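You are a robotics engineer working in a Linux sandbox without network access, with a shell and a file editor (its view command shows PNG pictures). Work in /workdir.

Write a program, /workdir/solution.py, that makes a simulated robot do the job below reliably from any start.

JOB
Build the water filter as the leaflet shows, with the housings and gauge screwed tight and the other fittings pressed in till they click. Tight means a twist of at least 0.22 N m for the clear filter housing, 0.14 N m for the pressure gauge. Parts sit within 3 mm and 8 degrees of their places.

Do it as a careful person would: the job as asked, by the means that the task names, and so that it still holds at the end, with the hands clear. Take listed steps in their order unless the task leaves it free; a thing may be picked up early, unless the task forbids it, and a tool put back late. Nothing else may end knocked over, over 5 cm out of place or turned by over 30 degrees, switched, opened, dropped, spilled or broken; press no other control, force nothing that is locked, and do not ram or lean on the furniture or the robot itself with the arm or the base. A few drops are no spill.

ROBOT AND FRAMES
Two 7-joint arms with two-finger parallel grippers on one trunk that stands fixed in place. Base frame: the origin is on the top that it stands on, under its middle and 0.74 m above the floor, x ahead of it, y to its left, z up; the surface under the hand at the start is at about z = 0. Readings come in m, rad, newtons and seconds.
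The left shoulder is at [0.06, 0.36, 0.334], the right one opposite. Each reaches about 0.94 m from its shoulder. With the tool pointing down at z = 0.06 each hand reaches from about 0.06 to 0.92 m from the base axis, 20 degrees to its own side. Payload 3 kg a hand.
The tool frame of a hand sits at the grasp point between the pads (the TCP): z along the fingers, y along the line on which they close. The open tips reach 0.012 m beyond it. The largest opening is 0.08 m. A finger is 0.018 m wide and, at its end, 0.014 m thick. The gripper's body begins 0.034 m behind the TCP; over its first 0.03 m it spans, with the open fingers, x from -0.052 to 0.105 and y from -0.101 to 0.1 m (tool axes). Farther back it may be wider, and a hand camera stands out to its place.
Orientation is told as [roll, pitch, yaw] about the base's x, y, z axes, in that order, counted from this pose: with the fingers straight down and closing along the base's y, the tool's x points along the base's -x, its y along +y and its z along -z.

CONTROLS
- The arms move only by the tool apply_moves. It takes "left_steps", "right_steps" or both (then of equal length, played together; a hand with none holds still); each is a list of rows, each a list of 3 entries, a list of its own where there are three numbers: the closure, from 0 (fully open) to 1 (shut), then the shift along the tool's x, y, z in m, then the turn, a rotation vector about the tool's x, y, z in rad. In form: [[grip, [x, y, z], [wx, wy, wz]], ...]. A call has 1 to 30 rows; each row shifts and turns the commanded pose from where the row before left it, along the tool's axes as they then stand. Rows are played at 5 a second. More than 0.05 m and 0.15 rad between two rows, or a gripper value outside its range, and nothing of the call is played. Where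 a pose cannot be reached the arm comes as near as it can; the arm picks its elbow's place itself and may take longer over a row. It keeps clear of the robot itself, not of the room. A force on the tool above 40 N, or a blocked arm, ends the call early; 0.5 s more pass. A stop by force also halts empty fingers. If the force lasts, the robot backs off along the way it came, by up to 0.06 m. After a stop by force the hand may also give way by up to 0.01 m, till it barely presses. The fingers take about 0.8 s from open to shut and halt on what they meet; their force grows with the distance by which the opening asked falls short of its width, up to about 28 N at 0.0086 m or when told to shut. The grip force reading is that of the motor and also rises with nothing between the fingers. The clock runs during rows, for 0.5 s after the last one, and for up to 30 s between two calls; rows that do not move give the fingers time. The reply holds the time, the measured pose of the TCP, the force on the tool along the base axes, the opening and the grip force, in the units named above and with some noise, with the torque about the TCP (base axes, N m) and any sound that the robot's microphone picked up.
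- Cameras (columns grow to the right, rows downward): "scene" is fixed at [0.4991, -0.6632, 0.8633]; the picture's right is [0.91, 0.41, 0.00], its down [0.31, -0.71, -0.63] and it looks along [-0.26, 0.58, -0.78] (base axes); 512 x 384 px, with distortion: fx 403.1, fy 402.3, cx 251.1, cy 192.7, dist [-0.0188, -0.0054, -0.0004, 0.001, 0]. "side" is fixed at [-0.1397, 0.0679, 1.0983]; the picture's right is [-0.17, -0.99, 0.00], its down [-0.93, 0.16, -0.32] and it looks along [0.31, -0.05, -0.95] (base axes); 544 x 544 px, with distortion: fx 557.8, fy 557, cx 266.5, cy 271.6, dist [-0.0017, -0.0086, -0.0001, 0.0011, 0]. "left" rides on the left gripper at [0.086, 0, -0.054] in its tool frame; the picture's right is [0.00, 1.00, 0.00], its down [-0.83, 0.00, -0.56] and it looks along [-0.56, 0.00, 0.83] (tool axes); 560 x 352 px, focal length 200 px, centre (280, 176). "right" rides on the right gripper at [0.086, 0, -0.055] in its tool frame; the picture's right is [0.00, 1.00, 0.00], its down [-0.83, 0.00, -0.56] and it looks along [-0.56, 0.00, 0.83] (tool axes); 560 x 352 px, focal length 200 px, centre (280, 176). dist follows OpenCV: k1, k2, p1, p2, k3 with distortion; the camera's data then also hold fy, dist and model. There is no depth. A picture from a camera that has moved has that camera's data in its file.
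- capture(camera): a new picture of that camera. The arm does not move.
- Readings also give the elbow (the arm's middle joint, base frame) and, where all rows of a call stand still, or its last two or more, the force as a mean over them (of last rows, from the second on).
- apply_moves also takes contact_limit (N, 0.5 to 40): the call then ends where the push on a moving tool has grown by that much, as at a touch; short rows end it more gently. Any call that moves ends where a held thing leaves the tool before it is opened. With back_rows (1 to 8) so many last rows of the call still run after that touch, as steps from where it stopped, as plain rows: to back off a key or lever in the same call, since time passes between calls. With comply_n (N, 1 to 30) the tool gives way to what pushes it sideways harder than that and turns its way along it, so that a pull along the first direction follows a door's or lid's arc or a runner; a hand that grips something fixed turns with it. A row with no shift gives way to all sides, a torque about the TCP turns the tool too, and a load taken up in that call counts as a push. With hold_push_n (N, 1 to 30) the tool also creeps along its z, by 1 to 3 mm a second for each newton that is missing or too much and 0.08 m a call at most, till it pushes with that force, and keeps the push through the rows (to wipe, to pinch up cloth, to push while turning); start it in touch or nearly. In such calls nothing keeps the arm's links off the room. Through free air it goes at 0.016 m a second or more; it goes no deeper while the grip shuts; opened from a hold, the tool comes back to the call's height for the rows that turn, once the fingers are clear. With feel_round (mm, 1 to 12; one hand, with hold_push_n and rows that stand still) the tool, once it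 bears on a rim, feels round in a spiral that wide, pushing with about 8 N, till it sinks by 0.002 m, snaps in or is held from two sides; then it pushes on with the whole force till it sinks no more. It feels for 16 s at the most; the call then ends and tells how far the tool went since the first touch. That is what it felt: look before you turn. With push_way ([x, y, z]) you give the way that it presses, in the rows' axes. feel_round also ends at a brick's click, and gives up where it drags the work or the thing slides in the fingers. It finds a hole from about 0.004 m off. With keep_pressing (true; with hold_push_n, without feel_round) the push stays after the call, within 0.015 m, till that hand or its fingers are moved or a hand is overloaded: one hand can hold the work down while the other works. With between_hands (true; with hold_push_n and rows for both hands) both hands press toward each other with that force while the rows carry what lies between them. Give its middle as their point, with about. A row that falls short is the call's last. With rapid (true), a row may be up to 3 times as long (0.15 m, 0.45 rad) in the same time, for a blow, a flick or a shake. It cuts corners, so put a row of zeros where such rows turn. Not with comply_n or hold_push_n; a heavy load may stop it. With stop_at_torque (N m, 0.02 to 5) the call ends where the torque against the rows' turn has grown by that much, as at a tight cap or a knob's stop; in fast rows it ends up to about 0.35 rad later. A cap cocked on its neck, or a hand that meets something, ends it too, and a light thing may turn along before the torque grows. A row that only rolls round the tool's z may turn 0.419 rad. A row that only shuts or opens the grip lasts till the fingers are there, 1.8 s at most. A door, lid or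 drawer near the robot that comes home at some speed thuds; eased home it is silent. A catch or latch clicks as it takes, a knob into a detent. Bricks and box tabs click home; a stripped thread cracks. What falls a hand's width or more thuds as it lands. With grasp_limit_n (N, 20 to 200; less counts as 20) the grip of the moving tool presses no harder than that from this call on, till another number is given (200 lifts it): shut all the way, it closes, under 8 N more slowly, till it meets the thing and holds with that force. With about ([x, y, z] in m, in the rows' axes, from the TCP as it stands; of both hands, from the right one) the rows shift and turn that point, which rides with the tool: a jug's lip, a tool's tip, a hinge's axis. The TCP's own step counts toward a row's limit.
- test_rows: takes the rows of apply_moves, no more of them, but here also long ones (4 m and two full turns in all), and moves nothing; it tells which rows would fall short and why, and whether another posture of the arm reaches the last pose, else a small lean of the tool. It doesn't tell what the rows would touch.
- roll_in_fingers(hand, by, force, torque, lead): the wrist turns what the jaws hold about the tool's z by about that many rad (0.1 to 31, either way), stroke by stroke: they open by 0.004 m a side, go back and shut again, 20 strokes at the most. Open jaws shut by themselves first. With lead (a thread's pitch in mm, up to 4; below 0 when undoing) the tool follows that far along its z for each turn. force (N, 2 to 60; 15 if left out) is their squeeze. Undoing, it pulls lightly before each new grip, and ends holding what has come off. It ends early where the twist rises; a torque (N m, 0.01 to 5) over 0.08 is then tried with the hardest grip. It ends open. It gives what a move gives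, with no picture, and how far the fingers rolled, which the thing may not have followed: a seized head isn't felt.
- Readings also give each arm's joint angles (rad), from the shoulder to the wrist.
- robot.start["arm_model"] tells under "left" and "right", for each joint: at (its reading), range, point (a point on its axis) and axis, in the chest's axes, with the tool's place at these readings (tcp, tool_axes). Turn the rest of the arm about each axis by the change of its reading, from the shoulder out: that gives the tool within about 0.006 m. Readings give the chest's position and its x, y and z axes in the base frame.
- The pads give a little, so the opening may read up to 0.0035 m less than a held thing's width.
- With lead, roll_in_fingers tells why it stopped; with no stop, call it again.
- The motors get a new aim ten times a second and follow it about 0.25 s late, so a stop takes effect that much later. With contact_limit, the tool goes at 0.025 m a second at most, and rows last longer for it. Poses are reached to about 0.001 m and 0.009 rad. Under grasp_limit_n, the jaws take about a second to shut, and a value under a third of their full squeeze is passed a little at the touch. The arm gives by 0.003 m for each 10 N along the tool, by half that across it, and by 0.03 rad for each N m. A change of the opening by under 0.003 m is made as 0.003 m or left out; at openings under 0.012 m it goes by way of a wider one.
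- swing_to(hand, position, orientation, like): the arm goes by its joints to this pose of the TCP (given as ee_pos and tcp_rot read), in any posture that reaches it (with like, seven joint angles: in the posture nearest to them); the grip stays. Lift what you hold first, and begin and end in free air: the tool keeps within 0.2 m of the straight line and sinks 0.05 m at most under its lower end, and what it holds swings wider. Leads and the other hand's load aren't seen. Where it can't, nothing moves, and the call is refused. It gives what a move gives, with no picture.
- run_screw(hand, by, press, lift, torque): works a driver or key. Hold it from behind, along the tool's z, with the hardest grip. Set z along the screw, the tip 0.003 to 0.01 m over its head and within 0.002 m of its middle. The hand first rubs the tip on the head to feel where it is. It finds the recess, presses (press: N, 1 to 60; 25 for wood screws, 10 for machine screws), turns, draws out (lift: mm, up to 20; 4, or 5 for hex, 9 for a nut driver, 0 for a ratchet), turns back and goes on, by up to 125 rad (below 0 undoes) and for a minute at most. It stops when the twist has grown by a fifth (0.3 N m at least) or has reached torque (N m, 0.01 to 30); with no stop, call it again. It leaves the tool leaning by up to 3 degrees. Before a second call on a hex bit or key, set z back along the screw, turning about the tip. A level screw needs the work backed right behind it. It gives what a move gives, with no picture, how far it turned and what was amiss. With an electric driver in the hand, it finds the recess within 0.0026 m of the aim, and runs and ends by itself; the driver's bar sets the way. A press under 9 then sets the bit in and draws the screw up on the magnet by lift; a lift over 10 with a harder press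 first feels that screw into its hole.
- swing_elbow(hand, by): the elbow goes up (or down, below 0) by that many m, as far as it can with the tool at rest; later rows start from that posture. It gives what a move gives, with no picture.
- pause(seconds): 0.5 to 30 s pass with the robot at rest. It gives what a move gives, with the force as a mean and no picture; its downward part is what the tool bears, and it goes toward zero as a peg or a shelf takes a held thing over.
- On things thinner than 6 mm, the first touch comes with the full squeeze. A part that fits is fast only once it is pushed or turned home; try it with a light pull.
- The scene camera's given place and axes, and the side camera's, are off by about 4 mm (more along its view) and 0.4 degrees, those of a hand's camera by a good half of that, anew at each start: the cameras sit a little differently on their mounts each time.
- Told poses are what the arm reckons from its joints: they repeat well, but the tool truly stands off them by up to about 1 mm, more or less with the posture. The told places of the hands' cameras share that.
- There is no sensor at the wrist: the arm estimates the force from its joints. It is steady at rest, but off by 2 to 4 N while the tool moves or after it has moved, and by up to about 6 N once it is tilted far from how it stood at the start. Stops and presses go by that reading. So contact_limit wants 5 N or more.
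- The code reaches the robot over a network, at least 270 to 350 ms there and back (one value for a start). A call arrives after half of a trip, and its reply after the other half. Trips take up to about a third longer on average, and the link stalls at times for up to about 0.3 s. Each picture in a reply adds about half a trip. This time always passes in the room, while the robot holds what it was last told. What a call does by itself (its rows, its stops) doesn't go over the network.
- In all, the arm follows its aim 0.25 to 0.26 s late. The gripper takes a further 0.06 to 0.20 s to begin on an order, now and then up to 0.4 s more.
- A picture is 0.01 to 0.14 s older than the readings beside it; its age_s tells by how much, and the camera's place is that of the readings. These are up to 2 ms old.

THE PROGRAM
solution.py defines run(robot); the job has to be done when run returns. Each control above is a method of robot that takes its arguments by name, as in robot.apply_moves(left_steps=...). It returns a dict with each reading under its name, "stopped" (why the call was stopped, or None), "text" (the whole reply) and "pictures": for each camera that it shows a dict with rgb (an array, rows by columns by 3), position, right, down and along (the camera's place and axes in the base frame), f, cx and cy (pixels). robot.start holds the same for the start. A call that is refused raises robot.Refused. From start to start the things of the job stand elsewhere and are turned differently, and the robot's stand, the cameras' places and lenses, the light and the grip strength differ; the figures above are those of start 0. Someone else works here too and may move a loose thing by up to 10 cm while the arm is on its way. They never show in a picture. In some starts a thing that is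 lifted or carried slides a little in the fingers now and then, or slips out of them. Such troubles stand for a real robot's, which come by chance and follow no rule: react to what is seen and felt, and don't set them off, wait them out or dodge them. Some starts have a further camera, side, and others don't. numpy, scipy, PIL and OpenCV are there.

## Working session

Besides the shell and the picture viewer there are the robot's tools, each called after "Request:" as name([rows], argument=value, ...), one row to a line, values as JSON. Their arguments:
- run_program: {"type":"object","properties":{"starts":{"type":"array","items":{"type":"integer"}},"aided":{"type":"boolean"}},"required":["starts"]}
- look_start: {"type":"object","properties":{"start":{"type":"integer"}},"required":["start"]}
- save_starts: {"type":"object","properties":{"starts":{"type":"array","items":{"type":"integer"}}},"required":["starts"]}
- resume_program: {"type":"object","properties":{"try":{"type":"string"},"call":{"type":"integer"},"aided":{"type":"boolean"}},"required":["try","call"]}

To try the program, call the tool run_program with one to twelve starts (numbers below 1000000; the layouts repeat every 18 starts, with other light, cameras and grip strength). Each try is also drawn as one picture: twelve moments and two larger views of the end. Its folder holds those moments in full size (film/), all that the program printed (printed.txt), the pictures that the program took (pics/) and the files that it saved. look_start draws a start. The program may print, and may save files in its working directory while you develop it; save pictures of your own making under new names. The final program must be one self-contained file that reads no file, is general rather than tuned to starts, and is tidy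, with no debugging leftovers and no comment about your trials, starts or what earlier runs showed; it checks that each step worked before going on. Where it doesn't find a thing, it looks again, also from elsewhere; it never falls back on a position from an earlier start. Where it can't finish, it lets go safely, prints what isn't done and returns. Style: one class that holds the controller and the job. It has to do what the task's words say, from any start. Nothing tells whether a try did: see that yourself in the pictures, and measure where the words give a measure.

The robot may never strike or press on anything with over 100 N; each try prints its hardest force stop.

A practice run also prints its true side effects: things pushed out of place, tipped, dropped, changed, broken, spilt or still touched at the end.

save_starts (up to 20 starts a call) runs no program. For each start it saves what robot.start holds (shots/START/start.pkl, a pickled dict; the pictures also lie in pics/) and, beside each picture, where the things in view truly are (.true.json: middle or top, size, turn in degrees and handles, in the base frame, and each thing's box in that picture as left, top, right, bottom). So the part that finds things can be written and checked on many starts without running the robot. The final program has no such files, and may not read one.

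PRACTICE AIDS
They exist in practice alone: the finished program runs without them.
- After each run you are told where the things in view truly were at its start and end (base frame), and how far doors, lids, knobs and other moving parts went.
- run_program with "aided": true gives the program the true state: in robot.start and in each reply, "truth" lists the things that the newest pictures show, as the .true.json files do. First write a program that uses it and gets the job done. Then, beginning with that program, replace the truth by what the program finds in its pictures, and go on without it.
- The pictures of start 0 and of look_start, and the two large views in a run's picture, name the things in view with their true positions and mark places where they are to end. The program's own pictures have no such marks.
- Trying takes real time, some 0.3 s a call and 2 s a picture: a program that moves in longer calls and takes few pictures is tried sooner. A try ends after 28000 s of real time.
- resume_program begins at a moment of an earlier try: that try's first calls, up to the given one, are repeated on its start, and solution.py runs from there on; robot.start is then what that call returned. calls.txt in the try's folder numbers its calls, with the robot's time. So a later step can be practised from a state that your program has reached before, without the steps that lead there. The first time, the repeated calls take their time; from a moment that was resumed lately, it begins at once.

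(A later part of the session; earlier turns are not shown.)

```bash
cd /workdir; cat src/60_builder.py | head -700
```

```text
# ---------------------------------------------------------------- the job

# Heights on the base, in mm, at which a part enters its place, at which the hand leaves it, and at which it ends.
HEIGHTS = {"ring": (55, 55, 34), **{colour: (56, 37, 37) for colour in COLLARS}, "housing": (129, 45.4, 38),
           "elbow": (47.7, 35.7, 35.7), "gauge": (45.5, 40, 36.3), "stopper": (45.5, 35, 35),
           "knob": (52.5, 40.5, 40.5), "spout": (53.5, 35.5, 35.5)}
LEAFLET_ORDER = ([("ring", place) for place in COLLARS.values()] + list(COLLARS.items())
                 + [("housing", place) for place in COLLARS.values()] + list(PORTS.items()))
PUSH_FITS = ("elbow", "stopper", "knob", "spout")
TIGHT_TWIST = {"housing": 0.22, "gauge": 0.14}
PROOF_TURN = {"housing": 0.04, "gauge": 0.055}
THREAD_RUN = 3 * 2 * math.pi
GREY_BOARD_PARTS = ("housing", "ring", "stopper", "elbow")
SEARCH_ORDER = ("blue board", "grey board", "leaflet", *["housing"] * 3, *["ring"] * 3, "green", "black", "cream",
                "stopper", "knob", "gauge", "elbow", "spout")
# Eye, heading and dip of the left camera for the first look round; the right one mirrors them.
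SURVEY = (((0.30, 0.02, 0.31), -20, 80), ((0.30, 0.12, 0.29), -90, 70), ((0.33, 0.20, 0.33), 0, 85),
          ((0.29, 0.34, 0.33), 0, 80), ((0.42, 0.47, 0.33), 0, 85), ((0.40, 0.52, 0.33), -80, 75))
TABLE = ((0.12, -0.6), (0.66, 0.62))
TABLE_SPOTS = [np.array([x, y, 0.03]) for x in (0.22, 0.46) for y in (-0.5, -0.25, 0, 0.25, 0.5)]
ARM_STIFFNESS = 3000
PECKS = [0.75 * MM * math.sqrt(k + 1) * level(2.4 * k) for k in range(1, 21)]


def closure_for(opening):
    return round(float(np.clip(1 - opening / 0.08, 0, 1)), 3)


class FilterBuilder:
    """Builds the water filter. Whatever goes amiss raises a RuntimeError, and the step is planned anew."""

    def __init__(self, robot):
        self.robot, self.state, self.clicks = robot, robot.start, 0
        self.dice = np.random.default_rng(0)
        chest = frame(self.state["chest position"], np.transpose(self.state["chest axes"]))
        self.arms = [Record(name=name, side=side, chain=make_chain(self.state["arm_model"][name], chest), failures=[],
                            mount=Record(error=np.eye(4), doubt=8), closure=0.0, stance=None, part=None, grip=None)
                     for name, side in (("left", 1), ("right", -1))]
        for arm, other in (self.arms, self.arms[::-1]):
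            arm.aim, arm.other, arm.idle_twin = self.tool(arm), other, arm_thing(other.chain, PARKED)
        self.things, self.missing = [make_thing("robot", np.eye(4))], []
        self.base, self.walls = None, make_thing("walls", frame((0.63, 0.63, 0)))
        self.steps = [Record(kind=kind, place=place, part=None, run=0.0, stops=0, done=False)
                      for kind, place in LEAFLET_ORDER]

    # ........................................................... readings

    def read(self, arm, name):
        return np.array(self.state[f"{arm.name}_{name}"], float)

    def tool(self, arm):
        return frame(self.read(arm, "ee_pos"), Rotation.from_euler("xyz", self.read(arm, "tcp_rot")).as_matrix() @ DOWN)

    def bearing(self, arm):
        return self.read(arm, "contact_force")[2]

    def note(self, arm, reply, may_stop=False):
        """Takes in the reply to a move and keeps the commanded pose in step. Tells whether the move was stopped."""
        before, self.state = self.tool(arm), reply
        heard = [line for line in reply["text"].splitlines() if line.startswith("heard")]
        self.clicks += any("snap" in line or "click" in line for line in heard)
        tool, short = self.tool(arm), "out of reach" in reply["text"]
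        if reply["stopped"] or short:
            arm.aim = tool
        elif pose_gap(before, tool)[0] > 0.02 and length(self.read(arm, "contact_force")) < 6:
            arm.aim = halfway(arm.aim, tool)
        if arm.part and self.read(arm, "opening") < 0.15 * arm.grip.width:
            part, arm.part = arm.part, None
            part.pose = frame(tool[:3, 3] * (1, 1, 0))
            self.missing.append(part)
            raise RuntimeError(f"the {part.kind} slipped out of the fingers")
        if short or reply["stopped"] and not may_stop:
            raise self.failure(arm, "the arm did not get through")
        return bool(reply["stopped"])

    def failure(self, arm, why):
        """The error to raise where a stance has not worked; later plans avoid that stance."""
        arm.failures += [arm.stance.tool] if arm.stance else []
        return RuntimeError(why)

    # ............................................................. motion

    def play(self, arm, poses, **options):
        """Moves through poses and openings of the fingers, one a row. Tells whether one of the options stopped it."""
        for first in range(0, len(poses), 30):
            rows = []
            for pose in poses[first:first + 30]:
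                if np.isscalar(pose):
                    arm.closure, pose = closure_for(pose), arm.aim
                change = inverse(arm.aim) @ pose
                shift, spin = change[:3, 3].round(4), turn_vector(change).round(3)
                arm.aim = arm.aim @ frame(shift, turn(spin))
                rows.append([arm.closure, shift.tolist(), spin.tolist()])
            reply = self.robot.apply_moves(**{f"{arm.name}_steps": rows}, **options)
            if self.note(arm, reply, may_stop=bool(set(options) - {"rapid"})):
                return True
        return False

    def glide(self, arm, goal, step=0.045, **options):
        return self.play(arm, between(arm.aim, goal, step), **options)

    def lower(self, arm, goal, height, left=np.inf):
        """Comes straight down to the goal from a height, unless it is stopped twice with as much left. Gives that."""
        top = shifted(goal, height * Z)
        clear = shifted(arm.aim, max(0, top[2, 3] - arm.aim[2, 3]) * Z)
        poses = between(arm.aim, clear) + between(clear, top) + between(top, goal, 0.003 if height < 0.04 else 0.004)
        while self.play(arm, poses, contact_limit=8) and arm.aim[2, 3] - goal[2, 3] < left - 0.001:
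            left, poses = arm.aim[2, 3] - goal[2, 3], between(arm.aim, goal, 0.003)
            if left < 0.001:
                break
        return self.tool(arm)[2, 3] - goal[2, 3]

    def relax(self, arm):
        """Takes the push off whatever the hand bears on."""
        if self.bearing(arm) > 7:
            self.glide(arm, shifted(arm.aim, (self.bearing(arm) - 2) / ARM_STIFFNESS * Z))

    def set_fingers(self, arm, opening):
        if closure_for(opening) != arm.closure or self.read(arm, "opening") < opening - 0.003:
            self.play(arm, [opening])
        return float(self.read(arm, "opening"))

    def swing(self, arm, rung):
        """Goes by the joints to a pose and posture, or by rows along the same way."""
        start = self.read(arm, "joint angles")
        if length(start - rung.posture) > 0.2:
            try:
                reply = self.robot.swing_to(hand=arm.name, position=rung.tool[:3, 3].tolist(),
                                            orientation=roll_pitch_yaw(rung.tool[:3, :3] @ DOWN),
                                            like=rung.posture.tolist())
                arm.aim = rung.tool
                return self.note(arm, reply)
            except self.robot.Refused:
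                pass
        tools = [arm.aim, *joint_frames(arm.chain, joint_line(start, rung.posture, 0.08))[1:-1, 7], rung.tool]
        return self.play(arm, [pose for a, b in zip(tools, tools[1:]) for pose in between(a, b)])

    def travel(self, stance, alone=True):
        """Takes a hand over everything to somewhere straight above a stance, with the other arm out of the way."""
        arm = stance.arm
        if alone:
            self.park(arm.other)
        if arm.closure == 1 and not arm.part:
            self.set_fingers(arm, self.read(arm, "opening") + 0.012)
        arm.stance, points = stance, [HAND_POINTS, finger_points(self.read(arm, "opening"))]
        if arm.part:
            points.append(local(arm.grip.pose, probes(arm.part.kind).hull))
        start = Record(tool=arm.aim, posture=self.read(arm, "joint angles"))
        idle = arm_thing(arm.other.chain, self.read(arm.other, "joint angles"))
        way = plan_way(self.scene(), arm.chain, start, stance, np.vstack(points), idle, self.dice)
        if way.cost == np.inf:
            raise self.failure(arm, "there is no free way for the arm")
        if way.rungs[0].tool[2, 3] > arm.aim[2, 3]:
            self.glide(arm, way.rungs[0].tool)
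        for rung in way.rungs[1:]:
            self.swing(arm, rung)

    def park(self, arm):
        if length(self.read(arm, "joint angles") - PARKED) > 0.25:
            tool = joint_frames(arm.chain, PARKED)[0, 7]
            self.travel(Record(arm=arm, tool=tool, posture=PARKED), alone=False)
            self.sink_to(arm, tool)

    def sink_to(self, arm, tool):
        """Comes down through free air to a pose, if that lies much lower. Tells whether it did."""
        higher = arm.aim[2, 3] > tool[2, 3] + 0.01
        if higher:
            self.glide(arm, tool)
        return higher

    # ............................................................. seeing

    def others(self, *things):
        return [other for other in self.things if all(other is not thing for thing in things)]

    def scene(self, *without, arms=None, thorough=False):
        things = self.others(*without) + [self.walls]
        return Record(arms=arms or [arm for arm in self.arms if not arm.part], things=things, thorough=thorough,
                      maps=relief(things + [make_thing("berth", np.eye(4))]))

    def snapshot(self, arm):
        picture = self.robot.capture(camera=arm.name)["pictures"][arm.name]
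        return picture, arm.mount, self.tool(arm), float(self.read(arm, "opening"))

    def look(self, arm):
        return read_view(*self.snapshot(arm))

    def survey(self, again):
        """Looks over the whole table with both cameras, finds how they sit on the hands, and finds the things."""
        shots = []
        for arm in self.arms:
            self.glide(arm, frame((*arm.aim[:2, 3], 0.37), DOWN))
            self.glide(arm, frame((0.38, 0.05 + 0.35 * arm.side, 0.34), DOWN))
        for arm, (eye, heading, dip) in itertools.product(self.arms, SURVEY):
            eye = np.multiply(eye, (1, arm.side, 1)) + bool(again) * self.dice.uniform(0, 0.02, 3)
            self.glide(arm, lookout(eye, heading * arm.side, dip))
            shots.append(self.snapshot(arm))
        views, mounts = [read_view(*shot) for shot in shots], [arm.mount for arm in self.arms]
        self.things, self.missing = self.things[:1], []
        base = search("base", views, (0.1, -0.3), (0.6, 0.3), self.things, self.dice)
        if not base or base.score < 0.45:
            raise RuntimeError("the base is not to be seen")
        refine([(view, base) for view in views], (6, 5, 4, 3, 2, 2, 1.5, 1), mounts)
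        refine([pad_sighting(view) for view in views], (3, 2, 1.5, 1, 1, 0.7), mounts)
        for mount in mounts:
            mount.doubt = 3
        views = [read_view(*shot) for shot in shots]
        self.things.append(settle("base", base.pose[None], views, self.things, self.dice))
        left = 0.4 + table_edge(views[3:6], np.array([0.55, 0.4, 0]), Y, 0.35)
        self.walls.pose = frame((0.45 + table_edge(views[3:6], np.array([0.45, left - 0.17, 0]), X, 0.15), left, 0))
        for kind in SEARCH_ORDER:
            self.find_first(kind, views, again)
        self.base = self.things[1]

    def find_first(self, kind, views, again):
        """Finds a thing in the survey's views: a part round its own board first, then anywhere."""
        tray = "grey board" if kind in GREY_BOARD_PARTS else "blue board"
        boards = [thing.pose for thing in self.things if thing.kind == tray and kind not in FURNITURE]
        areas = [(board[:2, 3] - 0.2, board[:2, 3] + 0.2) for board in boards] + [TABLE]
        hints, best = likely_poses(kind, self.things, self.dice), Record(score=0)
        for tries, area in zip((6, 12), areas):
            found = best.score < 0.8 and search(kind, views, *area, self.things, self.dice, hints, tries)
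            best = found if found and found.score > best.score else best
        if best.score > 0.75 - 0.1 * again * (kind in FURNITURE):
            self.things.append(best)
            best.pose = best.pose if kind in FURNITURE else at_rest(kind, best.pose, self.things)
        elif kind in FURNITURE:
            raise RuntimeError(f"the {kind} is not to be seen")
        else:
            self.missing.append(best if best.score else make_thing(kind, boards[0]))

    def lose(self, thing):
        """The error to raise where a thing is not where it was; it is looked for before anything else is done."""
        self.things = self.others(thing)
        self.missing.append(thing)
        if self.step_of(thing):
            self.step_of(thing).part = None
        return RuntimeError(f"the {thing.kind} is not where it was")

    def look_round(self, place, count, dips=(56, 78)):
        """Views of a place on the table from several sides."""
        stances, views = lookouts(self.scene(), place, dips), []
        for _ in range(count * bool(stances)):
            arm = stances[0].arm
            now = self.read(arm, "joint angles")
            best = min(stances, key=lambda stance: stance.cost + 0.5 * length(stance.posture - now))
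            self.travel(best)
            self.set_fingers(arm, 0.08)
            self.sink_to(arm, best.tool)
            views.append(self.look(arm))
            for stance in stances:
                stance.cost += 6 * math.exp(-(length(stance.eye - best.eye) / 0.13) ** 2)
        return views

    def find_holder(self, thing, views, hints):
        """The base or a board at its old pose or near one of the hints, judged with whatever sits on it."""
        was, found = thing.pose, []
        screens = [other for other in self.things if not self.step_of(other)]
        for pose in (settle(thing.kind, np.array(hints), views, screens, self.dice).pose, was):
            self.move_to(thing, pose)
            found.append(refit(thing.kind, pose, views, leeway((0.005, 0.005, 0), 0.03 * Z), self.things, WIDE_SPREADS))
        best = max(found, key=lambda seen: seen.fit)
        return Record(pose=best.pose, score=best.fit / 0.6)

    def find_again(self, thing):
        """Looks for a thing round where it was, then farther and farther away."""
        was, views = np.append(middle_of(thing)[:2], 0.03), []
        for place in [was] + sorted(TABLE_SPOTS, key=lambda spot: length(spot - was)):
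            views += self.look_round(place, 3 if place is was else 2)
            moves = self.dice.normal(0, (0.07, 0.07, 0.3), (300, 3)) * self.dice.random((300, 1))
            hints = [shifted(turned(thing.pose, turn(spin * Z), was), (x, y, 0)) for x, y, spin in [(0, 0, 0), *moves]]
            if thing.kind in FURNITURE:
< truncated lines 275-402 >
...greater(pose_gap(tool, stance.tool), (0.008, 0.1))):
                raise RuntimeError(f"the {part.kind} needs another stance")
            if not (closer and self.sink_to(arm, shifted(tool, (stance.depth + 0.014) * Z))):
                break
        return goal

    def feel_for_hole(self, arm, tool, force):
        """Lets a short part slide round on the rim till it sinks in. Gives the tool's goal below that place."""
        self.relax(arm)
        self.play(arm, [arm.aim] * 5, hold_push_n=force, feel_round=4, push_way=(-arm.aim[2, :3]).tolist())
        arm.aim = shifted(self.tool(arm), -max(0, self.bearing(arm) - 3) / ARM_STIFFNESS * Z)
        return frame((*arm.aim[:2, 3], tool[2, 3]), tool[:3, :3])

    def peck_for_hole(self, arm, tool, slack):
        """Tries places round about with a long part, lifting it in between. Gives the tool's goal where it sinks in.

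        First a look tells whether the part is in already and has only slid down in the fingers.
        """
        view, kind = self.look(arm), arm.part.kind
        held, left = view.tool @ inverse(arm.grip.pose), view.tool[2, 3] - tool[2, 3]
        stuck, sunk = (refit(kind, shifted(held, -drop * Z), [view], leeway(0.001, 0.02), self.things)
                       for drop in (0, left - slack + 0.003))
        if left < 0.035 and sunk.score > stuck.score + 0.08:
            return shifted(tool, (held[2, 3] - sunk.pose[2, 3]) * Z)
        for aside in PECKS:
            left = self.lower(arm, shifted(tool, aside), left + 0.003, left)
            if left < slack:
                return shifted(tool, aside)
        return tool

    def insert(self, arm, tool, depth, click):
        """Lowers the held part into its place and tells whether that worked; if not, it is drawn out again.

        A part that is to click is pressed home. Where no click is heard, a light pull shows whether it is fast.
        """
        def left():
            return self.tool(arm)[2, 3] - tool[2, 3]

        clicks, slack = self.clicks, 0.0065 if click else min(0.004, 0.55 * depth)
        if self.lower(arm, tool, depth + 0.007) > slack and depth:
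            if arm.grip.pose[2, 3] > 0.055:
                tool = self.peck_for_hole(arm, tool, slack)
            if left() > slack:
                tool = self.feel_for_hole(arm, tool, 26 if click else 9)
        if click and self.clicks == clicks and left() < slack:
            self.relax(arm)
            self.glide(arm, shifted(tool, -0.013 * Z), 0.001, contact_limit=27)
        self.relax(arm)
        if self.clicks > clicks if click else left() < slack or not depth:
            return True
        fast = click and left() < 0.002 and self.glide(arm, shifted(arm.aim, 0.007 * Z), 0.001, contact_limit=9)
        if not fast:
            self.glide(arm, shifted(tool, max(depth + 0.01, left() + 0.005) * Z), 0.006)
        return fast

    def put(self, stance, step):
        """Sets the held part down at a stance; if that is its seat, makes sure how it sits there."""
        arm, part = stance.arm, stance.arm.part
        goal, click = self.line_up(stance), stance.final and part.kind in PUSH_FITS
        if not self.insert(arm, goal @ arm.grip.pose, stance.depth, click):
            raise self.failure(arm, f"the {part.kind} did not go in")
        part.pose = self.seated_pose(step) if stance.final else self.tool(arm) @ inverse(arm.grip.pose)
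        if click:
            step.part, step.done = part, True
        self.let_go(arm, stance.opening)
        if stance.final and not click:
            self.check_seat(arm, part, step)

    def let_go(self, arm, opening):
        self.things.append(arm.part)
        arm.part, back = None, arm.aim @ frame(-arm.grip.back * Z)
        self.play(arm, [opening, *between(arm.aim, back, 0.014), *between(back, shifted(back, 0.04 * Z), 0.014)])

    def check_seat(self, arm, part, step):
        """Looks how a part sits in its place."""
        view = self.look(arm)
        self.track(self.base, view)
        seat, others = self.seated_pose(step), self.others(part)
        if part.kind == "ring":
            down, hung = refit_ring(seat, [view], others)
            if -0.1 < down.fit - hung.fit < 0.2:
                down, hung = refit_ring(seat, [view] + self.look_round(seat[:3, 3], 1, (50,)), others)
            seen = hung if hung.fit > down.fit else down
        else:
            seen = refit(part.kind, seat, [view], leeway(0.001, 0.02), others)
        part.pose = seen.pose
        if seen.fit < 0.45:
            raise self.lose(part)

    def come_to_poke(self, stance):
        self.travel(stance)
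        self.set_fingers(stance.arm, 0)
        self.sink_to(stance.arm, shifted(stance.tool, 0.03 * Z))

    def push_ring_down(self, ring, step):
        """Presses the high side of a ring off the top of its collar with the fingertips."""
        outward = -level(azimuth_of(ring.pose[:3, 2] * ring.pose[2, 2]))
        stance = plan_poke(self.scene(ring), self.seat(step, 2)[:3, 3] + 0.025 * (outward + Z), outward)
        if stance.cost == np.inf:
            raise RuntimeError("there is no room to press the ring down")
        arm = stance.arm
        self.come_to_poke(stance)
        tool = self.track(self.base, self.look(arm)) @ stance.tool
        self.glide(arm, shifted(tool, 0.003 * Z))
        self.glide(arm, shifted(tool, -0.013 * Z), 0.0015, contact_limit=24)
        self.glide(arm, shifted(tool, 0.05 * Z), 0.02)
        self.check_seat(arm, ring, step)

    def nudge(self, part, limit):
        """Pushes a part a little with the fingertips to where it is easier to take, if that costs under the limit."""
        scene, rest, hull = self.scene(), self.scene(part), probes(part.kind).hull
        pushes = list(plan_pushes(scene, part))
        for push in pushes:
            moved = make_thing(part.kind, push.result)
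            maps, end = relief(rest.things + [moved]), shifted(push.tool, push.result[:3, 3] - part.pose[:3, 3])
            push.cost = hardship(rest, moved) + 0.2 * (push.cost + hand_costs(maps, maps, end[None], SHUT)[0][0])
            before, after = (room_round(rest.things, carry(thing.pose, hull) + 0.004 * Z) for thing in (part, moved))
            if after.min() < min(before.min(), 0.002) - 0.0005:
                push.cost = np.inf
        push = min(pushes, key=lambda push: push.cost, default=Record(cost=np.inf))
        if push.cost < limit:
            arm, error = push.arm, RuntimeError(f"there is no room to push the {part.kind}")
            self.come_to_poke(push)
            if self.lower(arm, push.tool, 0.03) < 0.002:
                self.glide(arm, shifted(arm.aim, push.shift), 0.004, contact_limit=12)
                part.pose, error = push.result, self.lose(part)
            back = shifted(arm.aim, -0.012 * unit(push.shift))
            self.play(arm, between(arm.aim, back) + between(back, shifted(back, 0.05 * Z), 0.02))
            arm.failures.append(push.tool)
            raise error

    def turned_since(self, arm, posture):
        """The angle by which the hand has turned clockwise since the arm had a posture."""
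        tools = joint_frames(arm.chain, joint_line(posture, self.read(arm, "joint angles"), 0.3))[:, 7]
        return -np.sum(wrap(np.diff(np.arctan2(tools[:, 1, 1], tools[:, 0, 1]))))

    def turn_on(self, step, stroke):
        """Turns a gripped part by one stroke. If it stops on the way, lets go and gives the twist that it stood."""
        arm, axis, start = stroke.arm, step.part.pose[:3, 3], self.read(stroke.arm, "joint angles")
        lead = (HEIGHTS[step.kind][1] - HEIGHTS[step.kind][2]) * MM / THREAD_RUN
        pose, stopped = shifted(self.tool(arm), -0.001 * Z), False
        try:
            free = min(stroke.sweep, THREAD_RUN - 0.5 - step.run)
            if free > 0.1:
                poses = helix(pose, axis, -free, lead * free, stroke.pace)
                stopped, pose = self.play(arm, poses, stop_at_torque=0.8, rapid=stroke.rapid), arm.aim
            rest = stroke.sweep - self.turned_since(arm, start)
            if rest > 0.1:
                stopped = self.play(arm, helix(pose, axis, -rest, lead * rest, 0.06), stop_at_torque=0.5)
        finally:
            step.run += self.turned_since(arm, start)
            self.move_to(step.part, step.part.pose)
        if not stopped:
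            return 0
        self.play(arm, [turned(arm.aim, turn(-PROOF_TURN[step.kind] * Z), axis)] * 3)
        twist = self.read(arm, "moment")[2]
        self.set_fingers(arm, stroke.opening)
        return twist - self.read(arm, "moment")[2]

    def screw(self, step):
        """Turns a housing or the gauge down its thread, stroke by stroke, till the twist shows that it is tight."""
        part = step.part
        for thorough in (False, True):
            stroke = plan_stroke(self.scene(part, thorough=thorough), part.kind, self.seat(step, 2))
            if stroke.cost < 30:
                break
        if stroke.cost == np.inf:
            raise RuntimeError(f"there is no room to turn the {part.kind}")
        arm, stroke.tool = stroke.arm, part.pose @ inverse(self.seat(step, 2)) @ stroke.tool
        stroke.rapid, stroke.pace = (True, 0.3) if stroke.tool[2, 2] < -0.99 else (False, 0.135)
        self.approach(part, stroke)
        start = self.read(arm, "joint angles")
        for _ in range(3 + int((max(THREAD_RUN - step.run, 0) + 3) / stroke.sweep)):
            self.close_on(part, stroke)
            if self.turn_on(step, stroke) > TIGHT_TWIST[part.kind] + 0.15:
                step.stops += 1
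                step.done = step.run > 0.95 * THREAD_RUN or step.stops == 3
                break
            sink = arm.aim[2, 3] - (part.pose @ stroke.grip.pose)[2, 3]
            lifted = shifted(arm.aim, 0.003 * Z)
            back = helix(lifted, part.pose[:3, 3], self.turned_since(arm, start), sink, stroke.pace)
            self.play(arm, [stroke.opening, lifted, *back, *[shifted(back[-1], -0.003 * Z)] * 2, 0], rapid=stroke.rapid)
        if not step.done:
            self.lose(part)
            raise self.failure(arm, f"the {part.kind} does not get tight at the end of its thread")

    # ............................................................ the job

    def plan(self, part, goal, depth, detour, thorough):
        for arm in self.arms:
            if arm.part is part:
                held = {(arm.name, -1): Record(arm=arm, grip=arm.grip, number=-1, cost=0)}
                return plan_move(self.scene(arms=[arm], thorough=thorough), part, goal, depth, detour + 3, held)
        return plan_move(self.scene(part, thorough=thorough), part, goal, depth, detour)

    def clearing_move(self, part):
        """The move that puts aside the neighbour which is most in the hand's way at a part, if one is."""
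        def ease(*without):
            return hardship(self.scene(part, *without, thorough=True), part)

        near = [thing for thing in self.loose_parts(*HOLDS) if 0 < length(middle_of(thing) - middle_of(part)) < 0.25]
        worst = min(near, key=ease, default=None)
        return self.plan(worst, None, 0, 0, False) if worst and ease(worst) < ease() - 8 else Record(cost=np.inf)

    def choose_move(self, step, detour):
        """The easiest next move of a fitting part toward a step's seat, or failing that to somewhere else."""
        seat, depth = self.seat(step, 1), (HEIGHTS[step.kind][0] - HEIGHTS[step.kind][1]) * MM
        held = [arm.part for arm in self.arms if arm.part]
        for goal, thorough, enough in ((seat, False, 12), (seat, True, np.inf), (None, True, np.inf)):
            best = min((self.plan(part, goal if part.kind == step.kind else None, depth, detour, thorough)
                        for part in held or self.loose_parts(step.kind)), key=lambda move: move.cost)
            if best.cost < enough:
                break
        if not held and (best.cost == np.inf or best.take.cost > 25):
            clearing = self.clearing_move(best.part)
            if clearing.cost < 20:
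                return clearing
            self.nudge(best.part, best.cost)
        if best.cost == np.inf:
            raise LookupError(f"there is no way to get the {step.kind} to its place")
        return best

    def advance(self, step, attempt):
        """Does the next thing that a step needs."""
        if not self.base:
            self.survey(attempt)
        while self.missing:
            self.find_again(self.missing[0])
        middle = carry(self.seat(step, 2), SHAPES[step.kind].middle)
        part = min(self.loose_parts(step.kind), key=lambda part: length(middle_of(part) - middle), default=None)
        off = middle_of(part) - middle if part else np.ones(3)
        thread = (HEIGHTS[step.kind][1] - HEIGHTS[step.kind][2]) * MM * (step.kind in TIGHT_TWIST)
        if step.part:
            self.screw(step)
        elif length(off - np.clip(off[2], 0, thread) * Z) < 0.003 and step.kind not in PUSH_FITS:
            if thread and abs(off[2] - thread * (1 - step.run / THREAD_RUN)) > 0.0025:
                step.run = THREAD_RUN * np.clip(0.85 - off[2] / thread, 0, 0.85)
            step.part, step.done, part.pose = part, not thread, self.seated_pose(step)
        elif length(off[:2]) < 0.007 and step.kind == "ring":
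            self.push_ring_down(part, step)
        else:
            step.run, move = 0.0, self.choose_move(step, 2 + 2 * attempt)
            if not move.take.arm.part:
                self.take(move.part, move.take)
            self.put(move.put, step)

    def complete(self, step):
        hitch = None
        for attempt in range(18):
            try:
                self.advance(step, attempt)
            except (RuntimeError, self.robot.Refused) as error:
                hitch = error
            if step.done:
                return
        raise LookupError(hitch or f"the {step.kind} does not get to its place")

    def stand_clear(self, arm):
        """Sets down whatever a hand still holds and takes the arm away."""
        for attempt in range(4):
            try:
                if arm.part:
                    move = self.plan(arm.part, None, 0, 0, True)
                    if move.cost < np.inf and attempt < 2:
                        self.put(move.put, None)
                    else:
                        self.lower(arm, shifted(arm.aim, -arm.aim[2, 3] * Z), arm.aim[2, 3])
                        self.let_go(arm, arm.grip.width + 0.016)
                return self.park(arm)
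            except (RuntimeError, self.robot.Refused) as error:
                print(f"The {arm.name} arm is not clear yet: {error}.")

    def run(self):
        try:
            for step in self.steps:
                self.complete(step)
        except LookupError as reason:
            print(f"Not done: {', '.join(step.kind for step in self.steps if not step.done)} ({reason}).")
        for arm in self.arms:
            self.stand_clear(arm)


def run(robot):
    FilterBuilder(robot).run()
```

```bash
cd /workdir; sed -n 274,404p src/60_builder.py
```

```text
            if thing.kind in FURNITURE:
                found = views and self.find_holder(thing, views, hints)
            else:
                found = views and search(thing.kind, views, place - 0.2, place + 0.2, self.things, self.dice, hints)
            if found and found.score > 0.72:
                self.missing = [other for other in self.missing if other is not thing]
                self.things.append(thing)
                self.move_to(thing, found.pose)
                self.check_neighbours(views[-3:], thing, middle_of(thing))
                return
        raise LookupError(f"the {thing.kind} is nowhere to be seen")

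    def check_neighbours(self, views, target, place):
        """Makes sure that the loose parts round a place still are where they were, as far as they can be seen."""
        gone = []
        for thing in self.others(target):
            if thing.kind in HOLDS and not self.step_of(thing) and length((middle_of(thing) - place)[:2]) < 0.2:
                screens = self.others(thing) + [arm.part for arm in self.arms if arm.part]
                hull = carry(thing.pose, probes(thing.kind).hull)
                clear = [view for view in views if in_sight(view, hull, screens).mean() > 0.7]
                if clear and refit(thing.kind, thing.pose, clear, leeway(0.002, 0.03), screens, (2, 1)).score < 0.4:
                    seen = refit_near(thing.kind, thing.pose, clear, RESTING_PLAY, screens)
                    self.move_to(thing, seen.pose)
                    gone += [self.lose(thing)] if seen.score < 0.7 else []
        if gone:
            raise gone[0]

    # ........................................................ bookkeeping

    def step_of(self, part):
        return next((step for step in self.steps if step.part is part), None)

    def loose_parts(self, *kinds):
        return [thing for thing in self.things if thing.kind in kinds and not self.step_of(thing)]

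    def seat(self, step, stage):
        """The pose of a step's part as it enters (0), as the hand leaves it (1) or at its end (2), or in between."""
        height = np.interp(stage, (0, 1, 2), HEIGHTS[step.kind])
        return self.base.pose @ frame(np.array([*step.place, height]) * MM, turn((step.kind == "elbow") * math.pi * Z))

    def seated_pose(self, step):
        return self.seat(step, 1 + step.run / THREAD_RUN if step.kind in TIGHT_TWIST else 2)

    def move_to(self, thing, pose):
        """Notes a thing's new pose; the parts that sit on the base go with it."""
        thing.pose = pose if thing.kind in FURNITURE else at_rest(thing.kind, pose, self.things)
        for step in self.steps:
            if step.part:
                step.part.pose = self.seated_pose(step)

    def track(self, thing, view):
        """Fits the base, or a board's sockets, to a close view. Gives the motion by which its pose was put right."""
        kind = f"{thing.kind} sockets" if thing.kind in SOCKETS else thing.kind
        screens = self.others(thing) + [arm.part for arm in self.arms if arm.part]
        flat = frame(thing.pose[:3, 3] * (1, 1, 0), thing.pose[:3, :3])
        play = leeway((0.003, 0.003, 0.0005), (0.02 if thing is self.base else 0.003) * Z)
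        seen = refit_near(kind, flat, [view], play, screens, WIDE_SPREADS)
        if seen.shown < 0.22 * len(seen.shape.points):
            return np.eye(4)
        if seen.fit < 0.4:
            raise self.lose(thing)
        change = seen.pose @ inverse(thing.pose)
        self.move_to(thing, seen.pose)
        return change

    # ........................................................... handling

    def approach(self, part, stance):
        """Brings the open fingers down round a part, as the camera shows it on the way. Gives the tool's goal."""
        arm, offset = stance.arm, inverse(part.pose) @ stance.tool
        self.travel(stance)
        self.set_fingers(arm, stance.opening)
        views = [self.look(arm)]
        self.check_neighbours(views, part, middle_of(part))
        top = carry(part.pose, probes(part.kind).hull)[:, 2].max()
        hover = top + 0.012 - carry(stance.tool, FINGER_POINTS)[:, 2].min()
        for closer in (True, False):
            if self.step_of(part):
                self.track(self.base, views[-1])
            seen = refit_near(part.kind, part.pose, views, RESTING_PLAY, self.others(part))
            if seen.score < 0.5:
                raise self.lose(part)
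            self.move_to(part, seen.pose)
            tool = part.pose @ offset
            if np.any(np.greater(pose_gap(tool, stance.tool), (0.007, 0.15))):
                raise RuntimeError(f"the {part.kind} has moved a little")
            if not (closer and self.sink_to(arm, shifted(tool, hover * Z))):
                break
            views.append(self.look(arm))
        if self.lower(arm, tool, arm.aim[2, 3] - tool[2, 3] - 0.003) > 0.003:
            self.glide(arm, shifted(tool, hover * Z))
            self.lose(part)
            raise self.failure(arm, f"the fingers met something beside the {part.kind}")
        self.relax(arm)
        return tool

    def close_on(self, part, stance):
        width = self.set_fingers(stance.arm, 0)
        if not max(stance.grip.width - 0.005, 0.0008) < width < stance.grip.width + 0.003:
            self.set_fingers(stance.arm, stance.opening)
            self.lose(part)
            raise self.failure(stance.arm, f"the fingers did not get the {part.kind}")

    def take(self, part, stance):
        arm = stance.arm
        tool = self.approach(part, stance)
        self.close_on(part, stance)
        miss = local(tool, self.read(arm, "ee_pos")) * (1, 0, 1)
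        pose, steady = stance.grip.pose @ frame(miss), abs(part.pose[2, 2]) > 0.9999 and part.kind != "ring"
        arm.part, arm.grip = part, Record(**{**vars(stance.grip), "pose": pose}, first=pose, wobble=0.03 - 0.02 * steady)
        self.things = self.others(part)
        self.glide(arm, shifted(arm.aim, 0.024 * Z), 0.008)

    def line_up(self, stance):
        """Holds the part just over where it goes, as the camera shows both. Gives the part's pose there."""
        arm, part, goal = stance.arm, stance.arm.part, stance.part
        holders = [thing for thing in self.things if thing.kind in ("base", *SOCKETS) and (stance.depth or stance.final)]
        holder = min(holders, key=lambda thing: room_round([thing], goal[None, :3, 3], 0.1)[0], default=None)
        self.travel(stance)
        for closer in (True, False):
            view = self.look(arm)
            part.pose = refit_held(part.kind, view.tool @ inverse(arm.grip.first), view, arm.grip.wobble, self.dice).pose
            arm.grip.pose = inverse(part.pose) @ view.tool
            if holder:
                goal = self.track(holder, view) @ goal
            if closer:
                self.check_neighbours([view], part, goal[:3, 3])
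            tool = goal @ arm.grip.pose
            if np.any(np.greater(pose_gap(tool, stance.tool), (0.008, 0.1))):
                raise RuntimeError(f"the {part.kind} needs another stance")
            if not (closer and self.sink_to(arm, shifted(tool, (stance.depth + 0.014) * Z))):
```

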